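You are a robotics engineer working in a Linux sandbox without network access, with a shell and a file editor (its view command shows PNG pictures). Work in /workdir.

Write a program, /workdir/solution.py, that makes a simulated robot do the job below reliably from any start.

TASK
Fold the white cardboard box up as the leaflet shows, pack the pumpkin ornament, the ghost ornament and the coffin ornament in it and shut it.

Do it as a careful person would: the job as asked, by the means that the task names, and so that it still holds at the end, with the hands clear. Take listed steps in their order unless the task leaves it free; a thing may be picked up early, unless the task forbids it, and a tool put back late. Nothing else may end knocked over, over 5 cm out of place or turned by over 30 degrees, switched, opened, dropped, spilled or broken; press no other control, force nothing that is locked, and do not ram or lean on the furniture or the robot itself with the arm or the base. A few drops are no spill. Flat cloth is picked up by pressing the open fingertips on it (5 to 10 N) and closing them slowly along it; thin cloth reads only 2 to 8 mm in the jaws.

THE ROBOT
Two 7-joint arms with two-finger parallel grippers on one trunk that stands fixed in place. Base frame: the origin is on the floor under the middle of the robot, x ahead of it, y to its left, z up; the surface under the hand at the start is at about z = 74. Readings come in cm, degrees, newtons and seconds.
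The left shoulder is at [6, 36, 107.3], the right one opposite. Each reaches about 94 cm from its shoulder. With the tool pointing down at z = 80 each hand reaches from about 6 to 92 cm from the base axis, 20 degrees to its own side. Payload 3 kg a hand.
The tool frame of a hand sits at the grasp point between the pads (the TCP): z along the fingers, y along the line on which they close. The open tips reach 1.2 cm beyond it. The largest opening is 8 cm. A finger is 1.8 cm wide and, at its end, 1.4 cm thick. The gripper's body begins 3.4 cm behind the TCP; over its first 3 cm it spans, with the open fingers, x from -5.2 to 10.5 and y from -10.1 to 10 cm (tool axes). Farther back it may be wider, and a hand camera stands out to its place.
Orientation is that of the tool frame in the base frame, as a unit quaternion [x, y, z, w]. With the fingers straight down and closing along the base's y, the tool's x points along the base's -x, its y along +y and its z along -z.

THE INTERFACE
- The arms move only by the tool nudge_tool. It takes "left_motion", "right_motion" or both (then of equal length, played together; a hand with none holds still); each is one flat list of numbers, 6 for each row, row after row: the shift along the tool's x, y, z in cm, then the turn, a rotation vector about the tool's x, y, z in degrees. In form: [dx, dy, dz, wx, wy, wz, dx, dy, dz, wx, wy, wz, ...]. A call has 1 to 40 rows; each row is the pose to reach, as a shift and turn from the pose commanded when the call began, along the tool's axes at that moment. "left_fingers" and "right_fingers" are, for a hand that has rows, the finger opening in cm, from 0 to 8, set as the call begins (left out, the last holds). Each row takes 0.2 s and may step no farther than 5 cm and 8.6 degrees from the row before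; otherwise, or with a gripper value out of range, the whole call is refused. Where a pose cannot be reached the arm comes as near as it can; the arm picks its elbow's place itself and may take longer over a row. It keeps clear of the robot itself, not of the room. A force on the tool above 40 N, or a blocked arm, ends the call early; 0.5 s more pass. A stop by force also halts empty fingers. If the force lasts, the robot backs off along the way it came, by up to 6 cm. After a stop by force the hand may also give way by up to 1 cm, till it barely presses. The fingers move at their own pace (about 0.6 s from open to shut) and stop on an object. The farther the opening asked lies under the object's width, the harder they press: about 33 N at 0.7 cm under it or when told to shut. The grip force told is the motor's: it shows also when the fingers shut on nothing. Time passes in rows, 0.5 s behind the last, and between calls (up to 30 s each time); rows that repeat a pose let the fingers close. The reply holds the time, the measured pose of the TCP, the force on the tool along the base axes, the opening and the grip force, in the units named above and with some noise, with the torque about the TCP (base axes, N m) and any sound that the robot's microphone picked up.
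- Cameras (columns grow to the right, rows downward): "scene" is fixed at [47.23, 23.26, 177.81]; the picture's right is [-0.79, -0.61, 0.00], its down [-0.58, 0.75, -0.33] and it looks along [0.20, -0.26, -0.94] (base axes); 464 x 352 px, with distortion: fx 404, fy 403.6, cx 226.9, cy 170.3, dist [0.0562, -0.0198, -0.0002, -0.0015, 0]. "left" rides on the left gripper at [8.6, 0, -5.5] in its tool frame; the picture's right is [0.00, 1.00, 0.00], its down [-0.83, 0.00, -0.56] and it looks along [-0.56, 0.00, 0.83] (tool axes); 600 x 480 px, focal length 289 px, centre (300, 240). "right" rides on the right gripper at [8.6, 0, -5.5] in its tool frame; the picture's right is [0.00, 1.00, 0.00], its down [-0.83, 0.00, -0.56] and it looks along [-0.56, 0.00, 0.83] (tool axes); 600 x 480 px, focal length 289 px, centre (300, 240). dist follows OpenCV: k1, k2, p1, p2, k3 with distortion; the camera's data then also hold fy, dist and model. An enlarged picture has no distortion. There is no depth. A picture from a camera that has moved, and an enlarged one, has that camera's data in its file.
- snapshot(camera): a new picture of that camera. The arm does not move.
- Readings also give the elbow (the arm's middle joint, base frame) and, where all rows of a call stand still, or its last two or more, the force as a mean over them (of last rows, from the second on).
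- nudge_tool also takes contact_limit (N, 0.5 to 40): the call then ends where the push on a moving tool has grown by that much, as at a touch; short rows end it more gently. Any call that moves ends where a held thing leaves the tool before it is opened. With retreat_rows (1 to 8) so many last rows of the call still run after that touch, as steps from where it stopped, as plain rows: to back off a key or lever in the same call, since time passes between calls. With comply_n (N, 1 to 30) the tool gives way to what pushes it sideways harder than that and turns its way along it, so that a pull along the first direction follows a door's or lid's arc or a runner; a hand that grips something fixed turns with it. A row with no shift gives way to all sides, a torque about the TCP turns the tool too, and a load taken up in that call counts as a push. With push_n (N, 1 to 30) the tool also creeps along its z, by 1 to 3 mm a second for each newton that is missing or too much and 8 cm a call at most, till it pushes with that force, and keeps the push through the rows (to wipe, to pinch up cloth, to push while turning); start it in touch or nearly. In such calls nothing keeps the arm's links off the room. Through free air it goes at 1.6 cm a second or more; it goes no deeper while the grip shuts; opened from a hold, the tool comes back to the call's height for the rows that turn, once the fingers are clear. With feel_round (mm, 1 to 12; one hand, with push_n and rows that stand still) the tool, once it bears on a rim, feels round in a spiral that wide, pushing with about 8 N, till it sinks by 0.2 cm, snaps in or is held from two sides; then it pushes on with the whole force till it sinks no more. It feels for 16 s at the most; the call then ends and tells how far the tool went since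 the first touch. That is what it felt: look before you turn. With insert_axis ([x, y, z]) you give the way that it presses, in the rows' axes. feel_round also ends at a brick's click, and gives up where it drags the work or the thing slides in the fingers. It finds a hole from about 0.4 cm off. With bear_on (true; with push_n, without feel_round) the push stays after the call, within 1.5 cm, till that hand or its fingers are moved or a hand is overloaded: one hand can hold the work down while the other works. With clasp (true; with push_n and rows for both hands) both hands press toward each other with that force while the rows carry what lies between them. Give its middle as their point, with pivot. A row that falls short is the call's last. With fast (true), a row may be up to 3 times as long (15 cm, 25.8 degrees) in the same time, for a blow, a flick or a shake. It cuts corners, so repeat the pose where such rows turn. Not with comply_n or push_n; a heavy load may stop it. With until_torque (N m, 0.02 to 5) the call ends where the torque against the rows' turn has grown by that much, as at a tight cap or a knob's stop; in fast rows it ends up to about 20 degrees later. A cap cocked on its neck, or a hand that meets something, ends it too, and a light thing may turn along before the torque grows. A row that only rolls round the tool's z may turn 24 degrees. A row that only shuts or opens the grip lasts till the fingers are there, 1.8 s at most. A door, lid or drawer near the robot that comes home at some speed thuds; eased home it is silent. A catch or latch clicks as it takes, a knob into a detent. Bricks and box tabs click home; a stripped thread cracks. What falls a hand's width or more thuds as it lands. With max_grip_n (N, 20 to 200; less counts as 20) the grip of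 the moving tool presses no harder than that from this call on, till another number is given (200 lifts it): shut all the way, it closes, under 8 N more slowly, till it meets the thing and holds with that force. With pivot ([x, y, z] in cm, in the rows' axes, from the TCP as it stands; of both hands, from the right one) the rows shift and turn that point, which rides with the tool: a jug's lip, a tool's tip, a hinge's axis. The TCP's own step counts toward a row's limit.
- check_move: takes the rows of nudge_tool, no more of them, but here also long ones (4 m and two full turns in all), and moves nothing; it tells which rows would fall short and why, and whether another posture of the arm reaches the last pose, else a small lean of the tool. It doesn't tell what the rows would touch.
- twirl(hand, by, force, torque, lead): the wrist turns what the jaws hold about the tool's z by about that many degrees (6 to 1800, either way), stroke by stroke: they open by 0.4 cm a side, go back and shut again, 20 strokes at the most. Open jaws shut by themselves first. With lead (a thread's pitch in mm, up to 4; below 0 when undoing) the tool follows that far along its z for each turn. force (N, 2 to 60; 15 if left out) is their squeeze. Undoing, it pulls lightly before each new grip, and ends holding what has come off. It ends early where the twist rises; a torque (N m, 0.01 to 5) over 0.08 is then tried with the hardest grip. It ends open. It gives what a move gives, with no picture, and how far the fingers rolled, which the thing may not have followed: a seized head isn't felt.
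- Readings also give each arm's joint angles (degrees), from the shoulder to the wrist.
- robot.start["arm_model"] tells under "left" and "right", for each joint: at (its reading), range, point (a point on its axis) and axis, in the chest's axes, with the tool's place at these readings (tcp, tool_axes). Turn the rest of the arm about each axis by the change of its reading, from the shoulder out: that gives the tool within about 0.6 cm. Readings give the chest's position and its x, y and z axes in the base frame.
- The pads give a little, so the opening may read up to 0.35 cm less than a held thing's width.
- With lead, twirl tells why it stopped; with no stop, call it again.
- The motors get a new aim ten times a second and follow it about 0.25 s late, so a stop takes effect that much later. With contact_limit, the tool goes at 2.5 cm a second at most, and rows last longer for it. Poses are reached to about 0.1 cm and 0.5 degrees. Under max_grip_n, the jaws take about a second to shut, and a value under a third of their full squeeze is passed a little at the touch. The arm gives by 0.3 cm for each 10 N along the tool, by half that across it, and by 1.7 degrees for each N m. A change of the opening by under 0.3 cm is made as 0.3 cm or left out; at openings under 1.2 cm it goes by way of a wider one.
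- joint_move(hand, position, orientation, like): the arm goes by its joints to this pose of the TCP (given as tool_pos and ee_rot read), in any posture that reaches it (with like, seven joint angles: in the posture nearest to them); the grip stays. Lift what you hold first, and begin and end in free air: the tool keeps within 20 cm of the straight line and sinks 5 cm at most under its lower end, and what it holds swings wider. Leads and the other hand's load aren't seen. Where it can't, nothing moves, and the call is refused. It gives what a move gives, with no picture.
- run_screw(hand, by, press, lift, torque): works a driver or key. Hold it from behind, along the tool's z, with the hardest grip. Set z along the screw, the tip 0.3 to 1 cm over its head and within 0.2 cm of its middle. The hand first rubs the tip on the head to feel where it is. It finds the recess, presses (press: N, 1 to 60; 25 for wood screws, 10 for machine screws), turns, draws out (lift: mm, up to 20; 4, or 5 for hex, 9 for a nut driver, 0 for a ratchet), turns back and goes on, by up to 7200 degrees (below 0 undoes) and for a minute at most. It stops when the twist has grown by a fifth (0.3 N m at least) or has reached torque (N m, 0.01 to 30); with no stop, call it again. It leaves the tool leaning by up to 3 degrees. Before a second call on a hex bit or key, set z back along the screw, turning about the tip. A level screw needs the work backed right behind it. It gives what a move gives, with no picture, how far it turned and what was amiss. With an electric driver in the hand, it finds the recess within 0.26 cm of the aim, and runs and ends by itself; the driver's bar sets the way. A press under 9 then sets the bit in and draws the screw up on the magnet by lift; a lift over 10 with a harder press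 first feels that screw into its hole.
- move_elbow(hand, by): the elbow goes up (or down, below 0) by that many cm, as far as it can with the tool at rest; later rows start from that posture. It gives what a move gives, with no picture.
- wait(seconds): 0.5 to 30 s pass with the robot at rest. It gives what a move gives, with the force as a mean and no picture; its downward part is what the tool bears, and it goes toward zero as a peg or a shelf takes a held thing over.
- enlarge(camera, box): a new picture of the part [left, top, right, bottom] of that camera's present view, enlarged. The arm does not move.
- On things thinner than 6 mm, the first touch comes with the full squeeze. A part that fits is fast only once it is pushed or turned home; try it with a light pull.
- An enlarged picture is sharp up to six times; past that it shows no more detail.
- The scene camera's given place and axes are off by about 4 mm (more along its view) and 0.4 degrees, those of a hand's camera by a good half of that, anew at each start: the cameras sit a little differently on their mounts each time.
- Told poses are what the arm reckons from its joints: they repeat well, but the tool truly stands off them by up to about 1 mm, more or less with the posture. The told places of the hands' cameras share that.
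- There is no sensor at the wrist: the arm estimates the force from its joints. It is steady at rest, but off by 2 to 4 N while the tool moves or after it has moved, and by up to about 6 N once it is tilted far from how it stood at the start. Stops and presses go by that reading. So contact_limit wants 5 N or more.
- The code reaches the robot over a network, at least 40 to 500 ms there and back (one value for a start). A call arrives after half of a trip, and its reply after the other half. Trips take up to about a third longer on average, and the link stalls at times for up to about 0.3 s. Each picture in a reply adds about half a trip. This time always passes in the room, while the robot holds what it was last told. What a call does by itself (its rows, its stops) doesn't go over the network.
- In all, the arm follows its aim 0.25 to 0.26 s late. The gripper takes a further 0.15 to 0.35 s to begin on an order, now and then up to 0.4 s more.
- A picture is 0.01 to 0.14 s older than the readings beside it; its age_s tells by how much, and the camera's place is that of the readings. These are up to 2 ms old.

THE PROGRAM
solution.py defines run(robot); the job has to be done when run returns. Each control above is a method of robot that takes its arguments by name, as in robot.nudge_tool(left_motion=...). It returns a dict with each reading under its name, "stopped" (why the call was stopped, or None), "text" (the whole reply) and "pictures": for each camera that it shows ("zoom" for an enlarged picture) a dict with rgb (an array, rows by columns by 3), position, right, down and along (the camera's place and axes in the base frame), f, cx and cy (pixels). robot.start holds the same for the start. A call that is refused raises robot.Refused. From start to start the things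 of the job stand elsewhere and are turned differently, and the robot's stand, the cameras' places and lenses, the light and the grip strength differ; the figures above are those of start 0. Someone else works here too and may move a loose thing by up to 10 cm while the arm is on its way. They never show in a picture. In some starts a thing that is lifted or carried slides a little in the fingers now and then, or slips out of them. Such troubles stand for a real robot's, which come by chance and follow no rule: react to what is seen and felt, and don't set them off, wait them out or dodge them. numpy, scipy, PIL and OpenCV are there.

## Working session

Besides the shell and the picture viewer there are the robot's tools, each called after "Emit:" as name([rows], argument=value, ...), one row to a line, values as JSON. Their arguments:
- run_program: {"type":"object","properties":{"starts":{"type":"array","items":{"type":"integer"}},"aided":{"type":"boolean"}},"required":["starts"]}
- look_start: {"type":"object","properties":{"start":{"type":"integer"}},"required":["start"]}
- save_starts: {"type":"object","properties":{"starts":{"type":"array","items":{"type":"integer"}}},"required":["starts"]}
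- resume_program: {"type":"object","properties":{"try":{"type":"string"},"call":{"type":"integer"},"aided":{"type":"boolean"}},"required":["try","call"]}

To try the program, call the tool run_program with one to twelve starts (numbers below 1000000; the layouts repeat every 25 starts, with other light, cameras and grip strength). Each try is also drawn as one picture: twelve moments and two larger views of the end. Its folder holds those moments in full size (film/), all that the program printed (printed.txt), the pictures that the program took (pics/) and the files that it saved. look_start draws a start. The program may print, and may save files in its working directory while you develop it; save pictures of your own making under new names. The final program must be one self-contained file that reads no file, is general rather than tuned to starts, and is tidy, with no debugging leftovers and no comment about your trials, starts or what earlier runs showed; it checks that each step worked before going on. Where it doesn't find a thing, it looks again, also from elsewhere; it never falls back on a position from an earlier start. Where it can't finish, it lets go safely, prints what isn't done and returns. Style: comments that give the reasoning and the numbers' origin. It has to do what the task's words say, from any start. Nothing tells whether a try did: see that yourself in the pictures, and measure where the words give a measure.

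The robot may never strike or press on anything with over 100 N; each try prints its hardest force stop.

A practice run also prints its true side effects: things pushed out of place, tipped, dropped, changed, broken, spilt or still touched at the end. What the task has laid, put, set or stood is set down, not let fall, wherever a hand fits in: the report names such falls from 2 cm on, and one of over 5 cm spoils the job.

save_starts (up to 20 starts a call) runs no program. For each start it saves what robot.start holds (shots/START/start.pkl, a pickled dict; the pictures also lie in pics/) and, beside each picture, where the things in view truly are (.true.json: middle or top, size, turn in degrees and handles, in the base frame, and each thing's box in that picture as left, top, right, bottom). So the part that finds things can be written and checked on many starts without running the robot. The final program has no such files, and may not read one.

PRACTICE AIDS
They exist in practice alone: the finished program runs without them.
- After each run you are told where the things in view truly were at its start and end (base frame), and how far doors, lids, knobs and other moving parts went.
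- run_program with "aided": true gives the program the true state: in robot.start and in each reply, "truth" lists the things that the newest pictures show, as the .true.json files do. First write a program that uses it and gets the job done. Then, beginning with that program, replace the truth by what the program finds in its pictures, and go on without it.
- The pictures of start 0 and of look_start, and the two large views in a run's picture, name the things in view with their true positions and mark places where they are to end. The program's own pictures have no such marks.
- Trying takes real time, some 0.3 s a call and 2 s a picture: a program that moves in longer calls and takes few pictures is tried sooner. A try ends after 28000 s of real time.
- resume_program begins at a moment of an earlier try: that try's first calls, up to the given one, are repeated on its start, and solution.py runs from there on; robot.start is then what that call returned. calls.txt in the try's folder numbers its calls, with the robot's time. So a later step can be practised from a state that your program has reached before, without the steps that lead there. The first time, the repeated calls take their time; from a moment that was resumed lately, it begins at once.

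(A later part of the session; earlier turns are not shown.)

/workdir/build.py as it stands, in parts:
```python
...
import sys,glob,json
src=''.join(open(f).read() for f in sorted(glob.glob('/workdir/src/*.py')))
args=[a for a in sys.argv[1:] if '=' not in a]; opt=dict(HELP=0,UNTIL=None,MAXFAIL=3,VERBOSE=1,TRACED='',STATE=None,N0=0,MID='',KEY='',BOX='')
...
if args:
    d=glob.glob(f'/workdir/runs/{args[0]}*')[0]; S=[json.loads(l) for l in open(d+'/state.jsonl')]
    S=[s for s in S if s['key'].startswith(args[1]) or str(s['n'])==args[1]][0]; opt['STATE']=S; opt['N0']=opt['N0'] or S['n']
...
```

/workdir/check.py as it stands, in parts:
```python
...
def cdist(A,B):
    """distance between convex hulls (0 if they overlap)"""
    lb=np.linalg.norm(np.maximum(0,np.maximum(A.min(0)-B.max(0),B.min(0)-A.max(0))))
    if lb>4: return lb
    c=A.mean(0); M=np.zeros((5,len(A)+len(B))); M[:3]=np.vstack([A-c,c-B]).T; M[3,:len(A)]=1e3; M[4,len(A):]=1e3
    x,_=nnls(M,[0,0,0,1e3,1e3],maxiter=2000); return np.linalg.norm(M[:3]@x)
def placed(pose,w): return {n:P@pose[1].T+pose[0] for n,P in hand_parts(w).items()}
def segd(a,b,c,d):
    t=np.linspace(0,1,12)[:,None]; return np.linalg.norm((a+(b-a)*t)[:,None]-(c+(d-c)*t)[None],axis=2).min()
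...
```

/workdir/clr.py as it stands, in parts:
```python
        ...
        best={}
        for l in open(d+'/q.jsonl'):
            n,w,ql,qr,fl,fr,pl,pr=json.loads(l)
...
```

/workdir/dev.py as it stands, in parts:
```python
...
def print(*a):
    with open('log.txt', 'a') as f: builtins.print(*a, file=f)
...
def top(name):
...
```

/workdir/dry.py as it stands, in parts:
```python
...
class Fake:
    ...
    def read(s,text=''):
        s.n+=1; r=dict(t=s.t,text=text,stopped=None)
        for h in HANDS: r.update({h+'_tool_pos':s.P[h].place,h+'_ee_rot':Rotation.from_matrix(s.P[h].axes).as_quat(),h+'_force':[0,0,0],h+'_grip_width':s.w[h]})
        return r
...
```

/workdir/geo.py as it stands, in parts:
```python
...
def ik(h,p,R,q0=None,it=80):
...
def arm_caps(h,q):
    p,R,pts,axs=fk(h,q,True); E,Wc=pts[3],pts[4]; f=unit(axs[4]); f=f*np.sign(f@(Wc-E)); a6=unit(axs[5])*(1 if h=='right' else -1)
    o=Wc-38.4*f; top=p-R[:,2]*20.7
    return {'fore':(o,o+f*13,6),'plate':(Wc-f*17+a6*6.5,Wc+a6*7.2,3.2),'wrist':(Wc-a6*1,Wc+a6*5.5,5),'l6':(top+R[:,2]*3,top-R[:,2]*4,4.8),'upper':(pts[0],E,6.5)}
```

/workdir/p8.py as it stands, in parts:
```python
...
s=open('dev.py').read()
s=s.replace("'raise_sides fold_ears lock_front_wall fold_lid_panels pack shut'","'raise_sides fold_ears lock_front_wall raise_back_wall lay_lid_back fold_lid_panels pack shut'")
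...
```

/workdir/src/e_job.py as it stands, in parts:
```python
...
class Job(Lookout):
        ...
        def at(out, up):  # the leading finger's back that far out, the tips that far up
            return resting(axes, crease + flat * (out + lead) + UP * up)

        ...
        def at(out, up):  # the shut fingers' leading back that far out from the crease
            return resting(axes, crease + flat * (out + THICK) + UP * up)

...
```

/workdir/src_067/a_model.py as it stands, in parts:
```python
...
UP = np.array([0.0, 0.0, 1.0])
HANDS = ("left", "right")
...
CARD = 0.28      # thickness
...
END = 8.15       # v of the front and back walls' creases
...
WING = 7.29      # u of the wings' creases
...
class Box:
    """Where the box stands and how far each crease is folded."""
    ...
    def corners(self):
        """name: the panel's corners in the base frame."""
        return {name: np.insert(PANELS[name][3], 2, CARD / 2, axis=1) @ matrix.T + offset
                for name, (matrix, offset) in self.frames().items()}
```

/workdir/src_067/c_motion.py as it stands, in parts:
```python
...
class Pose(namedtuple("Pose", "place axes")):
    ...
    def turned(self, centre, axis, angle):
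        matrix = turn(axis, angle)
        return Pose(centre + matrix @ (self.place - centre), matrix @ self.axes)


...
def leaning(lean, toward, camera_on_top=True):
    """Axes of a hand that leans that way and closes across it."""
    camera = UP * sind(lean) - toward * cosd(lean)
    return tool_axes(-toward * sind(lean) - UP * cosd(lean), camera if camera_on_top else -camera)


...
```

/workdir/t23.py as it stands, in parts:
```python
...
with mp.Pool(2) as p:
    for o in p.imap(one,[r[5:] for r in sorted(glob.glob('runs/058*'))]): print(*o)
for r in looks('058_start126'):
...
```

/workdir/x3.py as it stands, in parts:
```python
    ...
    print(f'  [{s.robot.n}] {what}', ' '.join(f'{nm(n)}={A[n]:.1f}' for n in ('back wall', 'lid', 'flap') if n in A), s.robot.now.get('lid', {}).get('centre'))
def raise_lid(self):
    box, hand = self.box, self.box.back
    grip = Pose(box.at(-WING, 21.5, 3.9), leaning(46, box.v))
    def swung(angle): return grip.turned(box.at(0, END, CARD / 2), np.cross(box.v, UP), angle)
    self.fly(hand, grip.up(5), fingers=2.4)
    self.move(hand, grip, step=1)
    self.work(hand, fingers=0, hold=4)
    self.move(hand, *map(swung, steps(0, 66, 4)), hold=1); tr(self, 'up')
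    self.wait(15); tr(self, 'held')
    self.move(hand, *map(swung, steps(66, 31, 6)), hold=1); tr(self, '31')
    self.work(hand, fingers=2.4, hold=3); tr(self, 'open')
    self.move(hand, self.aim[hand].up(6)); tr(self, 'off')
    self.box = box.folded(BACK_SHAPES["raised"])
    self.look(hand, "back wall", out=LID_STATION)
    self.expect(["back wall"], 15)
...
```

```bash
cd /workdir
cat clr.py; cat > t30.py <<'EOF'
import sys,glob,json,numpy as np
import check,geo
exec(''.join(open(f).read() for f in sorted(glob.glob('/workdir/src/*.py'))))
def gap(q):
    C={x:geo.arm_caps(x,q[x]) for x in HANDS}
    return min((round(float(check.segd(a[0],a[1],b[0],b[1])-a[2]-b[2]),1),m+'|'+n) for m,a in C['left'].items() for n,b in C['right'].items())
for d in sorted(glob.glob('runs/066*'))+sorted(glob.glob('runs/058*'))[-6:]:
    S=[json.loads(l) for l in open(d+'/state.jsonl')]; S=[s for s in S if s['key']=='shut[]']
    if not S: continue
    box=Box(*S[0]['box']); R=[r for r in map(json.loads,open(d+'/q.jsonl')) if r[1][-1:]==['raise_lid']]
    k=HANDS.index(box.back); top=max(R,key=lambda r:r[6+k][2]-100*(r[0]>R[0][0]+6)); 
    R=[r for r in R if r[0]<R[0][0]+7]; top=min(R,key=lambda r:(np.array(r[6+k])-box.origin)@box.v)
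    q=dict(zip(HANDS,map(np.array,top[2:4]))); out=[gap(q)]
    for su,lean in ((-1,46),):
        grip=Pose(box.at(su*WING,21.5,3.9),leaning(lean,box.v))
        for a in (74,82):
            q[box.back],e=geo.ik(box.back,*grip.turned(box.at(0,END,CARD/2),np.cross(box.v,UP),a),q[box.back],60); out.append((*gap(q),round(float(e),1)))
    print(d[5:],box.lid_side,round(box.x),round(box.y),out)
EOF
python3 t30.py
```

```text
import geo,check,numpy as np,json,sys,glob
np.set_printoptions(precision=1,suppress=True)
def parts(h,q):
    C=geo.arm_caps(h,q); p,R=geo.fk(h,q)
    C['body']=(p+R@[0,-7.5,-6.7],p+R@[0,7.5,-6.7],2.8); C['l7']=(p+R@[0,0,-14],p+R@[0,0,-17],4.4); C['cam']=(p+R@[9,0,-6.6],p+R@[5,0,-8],1.6)
    return C
def dist(ql,qr,skip=('body','cam')):
    A,B=parts('left',ql),parts('right',qr)
    return sorted((round(check.segd(a[0],a[1],b[0],b[1])-a[2]-b[2],1),m+'|'+n) for m,a in A.items() for n,b in B.items() if not(m in skip and n in skip))
if __name__=='__main__':
    for d in sorted(glob.glob(f'runs/{sys.argv[1]}*')):
        best={}
        for l in open(d+'/q.jsonl'):
            n,w,ql,qr,fl,fr,pl,pr=json.loads(l)
            if np.linalg.norm(np.subtract(pl,pr))>45: continue
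            k='>'.join(w[:2]); best[k]=min(best.get(k,(99,)),(*dist(ql,qr)[0],n))
        print(d[5:],[(k,*v) for k,v in best.items() if v[0]<float(sys.argv[2])])
066_start223 -1 59 19 [(9.4, 'plate|l6'), (5.0, 'plate|l6', 0.0), (1.6, 'plate|l6', 0.1)]
066_start224 -1 63 12 [(10.9, 'plate|l6'), (5.9, 'plate|l6', 0.0), (1.8, 'plate|l6', 0.0)]
066_start225 -1 60 17 [(11.9, 'plate|l6'), (7.1, 'plate|l6', 0.0), (3.0, 'plate|l6', 0.0)]
066_start226 -1 59 19 [(9.7, 'plate|l6'), (5.5, 'plate|l6', 0.0), (1.9, 'plate|l6', 0.1)]
066_start227 -1 59 21 [(11.6, 'plate|l6'), (7.0, 'plate|l6', 0.0), (3.0, 'plate|l6', 0.3)]
066_start228 -1 59 19 [(13.8, 'plate|l6'), (8.8, 'plate|l6', 0.0), (4.3, 'plate|l6', 0.2)]
066_start230 -1 64 9 [(14.2, 'plate|l6'), (9.3, 'plate|l6', 0.0), (4.5, 'plate|l6', 0.0)]
066_start231 -1 59 18 [(10.1, 'plate|l6'), (5.7, 'plate|l6', 0.0), (2.1, 'plate|l6', 0.1)]
066_start232 -1 60 16 [(13.6, 'plate|l6'), (8.7, 'plate|l6', 0.0), (4.2, 'plate|l6', 0.0)]
066_start233 -1 59 18 [(14.2, 'plate|l6'), (9.3, 'plate|l6', 0.0), (4.6, 'plate|l6', 0.1)]
066_start234 -1 61 15 [(13.8, 'plate|l6'), (8.8, 'plate|l6', 0.0), (4.2, 'plate|l6', 0.0)]
066_start238 1 64 0 [(14.3, 'l6|plate'), (9.1, 'l6|plate', 0.0), (4.3, 'l6|plate', 0.0)]
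058_start153 -1 59 20 [(13.1, 'plate|l6'), (8.2, 'plate|l6', 0.0), (3.9, 'plate|l6', 0.2)]
058_start155 -1 63 9 [(11.7, 'plate|l6'), (6.9, 'plate|l6', 0.0), (2.5, 'plate|l6', 0.0)]
058_start157 -1 60 16 [(14.1, 'plate|l6'), (9.1, 'plate|l6', 0.0), (4.5, 'plate|l6', 0.0)]
058_start188 1 64 0 [(14.1, 'l6|plate'), (9.0, 'l6|plate', 0.0), (4.2, 'l6|plate', 0.0)]
058_start195 1 64 -3 [(13.8, 'l6|plate'), (8.8, 'l6|plate', 0.0), (4.1, 'l6|plate', 0.0)]
058_start197 1 64 -2 [(11.9, 'l6|plate'), (7.1, 'l6|plate', 0.0), (2.6, 'l6|plate', 0.0)]
```

```bash
cd /workdir && cat > t31.py <<'EOF'
import sys,glob,json,numpy as np
import check,geo
exec(''.join(open(f).read() for f in sorted(glob.glob('/workdir/src/*.py'))))
box=Box(59,19,180,{'front wall':89.5,'flap':61,'near wing':95,'far wing':95,'back wall':1})
C=box.corners()
for v,z,lean in [(21.5,3.9,46),(23,3.9,50),(23.5,3.9,54),(24,3.9,54),(24.5,3.9,54),(25,3.9,54),(25.5,3.9,54),(24,4.0,57),(25,3.9,58),(26,3.7,58),(26.3,3.6,62),(26.5,3.6,66)]:
    H=check.placed(Pose(box.at(-WING,v,z),leaning(lean,box.v)),2.4)
    d=sorted((round(float(check.cdist(A,B)),2),a+'|'+b) for a,A in H.items() if a[:3] not in('tip','fin') for b,B in C.items())
    print(v,z,lean,d[:4],round(min(A[:,2].min() for A in H.values())-74,2))
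EOF
python3 t31.py; grep -n "def placed" -B22 -A8 check.py | head -60; grep -n "block\|PARTS\|cam" geo.py | head
```

```text
21.5 3.9 46 [(0.6, 'body|near wing'), (0.69, 'block|flap'), (0.91, 'block|near wing'), (2.79, 'block|lid')] 2.43
23 3.9 50 [(0.0, 'block|flap'), (0.78, 'body|near wing'), (1.95, 'block|near wing'), (2.05, 'body|flap')] 2.45
23.5 3.9 54 [(0.0, 'block|flap'), (1.08, 'body|near wing'), (1.39, 'body|flap'), (2.36, 'block|near wing')] 2.34
24 3.9 54 [(0.0, 'block|flap'), (1.19, 'body|flap'), (1.49, 'body|near wing'), (2.82, 'block|near wing')] 2.34
24.5 3.9 54 [(0.0, 'block|flap'), (0.99, 'body|flap'), (1.89, 'body|near wing'), (3.28, 'block|near wing')] 2.34
25 3.9 54 [(0.17, 'block|flap'), (0.78, 'body|flap'), (2.3, 'body|near wing'), (3.74, 'block|near wing')] 2.34
25.5 3.9 54 [(0.57, 'block|flap'), (0.63, 'body|flap'), (2.7, 'body|near wing'), (4.03, 'body|far wing')] 2.34
24 4.0 57 [(0.0, 'block|flap'), (0.98, 'body|flap'), (1.51, 'body|near wing'), (2.8, 'block|near wing')] 2.09
25 3.9 58 [(0.0, 'block|flap'), (0.44, 'body|flap'), (2.29, 'body|near wing'), (3.53, 'block|lid')] 1.87
26 3.7 58 [(0.02, 'body|flap'), (0.73, 'block|flap'), (3.04, 'body|near wing'), (3.87, 'body|lid')] 1.67
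26.3 3.6 62 [(0.0, 'body|flap'), (1.02, 'block|flap'), (3.3, 'body|near wing'), (3.69, 'body|lid')] 1.12
26.5 3.6 66 [(0.0, 'body|flap'), (1.32, 'block|flap'), (3.55, 'body|near wing'), (3.57, 'body|lid')] 0.68
1-from geo import *
2-from scipy.spatial import ConvexHull
3-from scipy.optimize import nnls
4-import cv2
5-def cdist(A,B):
6-    """distance between convex hulls (0 if they overlap)"""
7-    lb=np.linalg.norm(np.maximum(0,np.maximum(A.min(0)-B.max(0),B.min(0)-A.max(0))))
8-    if lb>4: return lb
9-    c=A.mean(0); M=np.zeros((5,len(A)+len(B))); M[:3]=np.vstack([A-c,c-B]).T; M[3,:len(A)]=1e3; M[4,len(A):]=1e3
10-    x,_=nnls(M,[0,0,0,1e3,1e3],maxiter=2000); return np.linalg.norm(M[:3]@x)
11:def placed(pose,w): return {n:P@pose[1].T+pose[0] for n,P in hand_parts(w).items()}
12-def segd(a,b,c,d):
13-    t=np.linspace(0,1,12)[:,None]; return np.linalg.norm((a+(b-a)*t)[:,None]-(c+(d-c)*t)[None],axis=2).min()
14-def clear(hands,A,lim=.5):
15-    """hands: {name:(pose in box frame,w)}; returns list of (dist,what) below lim"""
16-    PP=panel_pts(A); H={k:placed(*v) for k,v in hands.items()}; out=[]
17-    for k,parts in H.items():
18-        for n,P in parts.items():
19-            if P[:,2].min()<lim: out.append((P[:,2].min(),f'{k}.{n}|mat'))
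38:    P['block']=boxp((-5.2,-2),(-1.8,1.8),(-8.1,-4.5))
39:    P['cam']=boxp((-1.25,1.25),(-1.25,1.25),(-1.25,1.25))@rot([0,1,0],-34).T+[9.1,0,-6.6]
```

```bash
cd /workdir; ls; cat build.py; cat ed.py; cat x3.py
```

```text
build.py
check.py
clr.py
dev.py
dry.py
e1.py
e10.py
e11.py
e12.py
e13.py
e14.py
e15.py
e16.py
e17.py
e18.py
e19.py
e2.py
e20.py
e21.py
e22.py
e23.py
e24.py
e25.py
e25_ok.py
e3.py
e4.py
e5.py
e6.py
e7.py
e8.py
e9.py
ed.py
geo.py
last.sh
lib0.py
lib1.py
lib2.py
lib3.py
lint.py
lk.py
log.txt
mk.py
mont.py
o1.py
o2.py
o3.py
old_vision.py
ortho.py
p1.py
p2.py
p3.py
p4.py
p5.py
p6.py
p7.py
p8.py
pics
qq.py
rep.py
runs
shots
solution.py
src
src_055
src_058
src_061
src_064
src_067
start0
t1.py
t10.py
t11.py
t12.py
t13.py
t14.py
t15.py
t16.py
t17.py
t18.py
t19.py
t2.py
t20.py
t21.out
t21.py
t22.py
t23.py
t24.py
t25.py
t26.py
t27.py
t28.py
t29.py
t3.py
t30.py
t31.py
t4.py
t5.py
t6.py
t7.py
t8.py
t9.py
v
vis.py
x1.py
x2.py
x3.py
"""build.py final | build.py [try key] [HELP=1] [UNTIL=key] [MAXFAIL=n] [VERBOSE=0]"""
import sys,glob,json
src=''.join(open(f).read() for f in sorted(glob.glob('/workdir/src/*.py')))
args=[a for a in sys.argv[1:] if '=' not in a]; opt=dict(HELP=0,UNTIL=None,MAXFAIL=3,VERBOSE=1,TRACED='',STATE=None,N0=0,MID='',KEY='',BOX='')
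for a in sys.argv[1:]:
    if '=' in a: k,v=a.split('=',1); opt[k]=int(v) if v.isdigit() else v
if args==['final']: open('/workdir/solution.py','w').write(src); sys.exit()
if args:
    d=glob.glob(f'/workdir/runs/{args[0]}*')[0]; S=[json.loads(l) for l in open(d+'/state.jsonl')]
    S=[s for s in S if s['key'].startswith(args[1]) or str(s['n'])==args[1]][0]; opt['STATE']=S; opt['N0']=opt['N0'] or S['n']
    print('resume',d.split('/')[-1],'call',S['n'],S['key'],'t',S['t'],[l.strip() for l in open(d+'/calls.txt') if l.split()[0]==str(S['n'])])
open('/workdir/solution.py','w').write(src+'\n'+''.join(f'{k} = {v!r}\n' for k,v in opt.items())+open('/workdir/dev.py').read())
class Ed:
    def __init__(s,f): s.f='/workdir/src/'+f; s.s=open(s.f).read()
    def __call__(s,a,b):
        assert s.s.count(a)==1,(a,s.s.count(a)); s.s=s.s.replace(a,b); open(s.f,'w').write(s.s)
A,V,M,L,J=[lambda a,b,f=f: Ed(f)(a,b) for f in ('a_model.py','b_vision.py','c_motion.py','d_look.py','e_job.py')]

def tr(s, what):
    A = true_angles(s, s.robot.now); b = s.robot.T.get('box')
    print(f'  [{s.robot.n}] {what}', ' '.join(f'{nm(n)}={A[n]:.1f}' for n in ('back wall', 'lid', 'flap') if n in A), s.robot.now.get('lid', {}).get('centre'))
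def raise_lid(self):
    box, hand = self.box, self.box.back
    grip = Pose(box.at(-WING, 21.5, 3.9), leaning(46, box.v))
    def swung(angle): return grip.turned(box.at(0, END, CARD / 2), np.cross(box.v, UP), angle)
    self.fly(hand, grip.up(5), fingers=2.4)
    self.move(hand, grip, step=1)
    self.work(hand, fingers=0, hold=4)
    self.move(hand, *map(swung, steps(0, 66, 4)), hold=1); tr(self, 'up')
    self.wait(15); tr(self, 'held')
    self.move(hand, *map(swung, steps(66, 31, 6)), hold=1); tr(self, '31')
    self.work(hand, fingers=2.4, hold=3); tr(self, 'open')
    self.move(hand, self.aim[hand].up(6)); tr(self, 'off')
    self.box = box.folded(BACK_SHAPES["raised"])
    self.look(hand, "back wall", out=LID_STATION)
    self.expect(["back wall"], 15)
Job.raise_lid = raise_lid
```

```bash
cd /workdir; wc -l src/*; ls runs | tail -8
```

```text
  201 src/a_model.py
  413 src/b_vision.py
  216 src/c_motion.py
  160 src/d_look.py
  740 src/e_job.py
 1730 total
067_start250
067_start251
067_start254
067_start263
068_start233
069_start233
070_start233
071_start233
```

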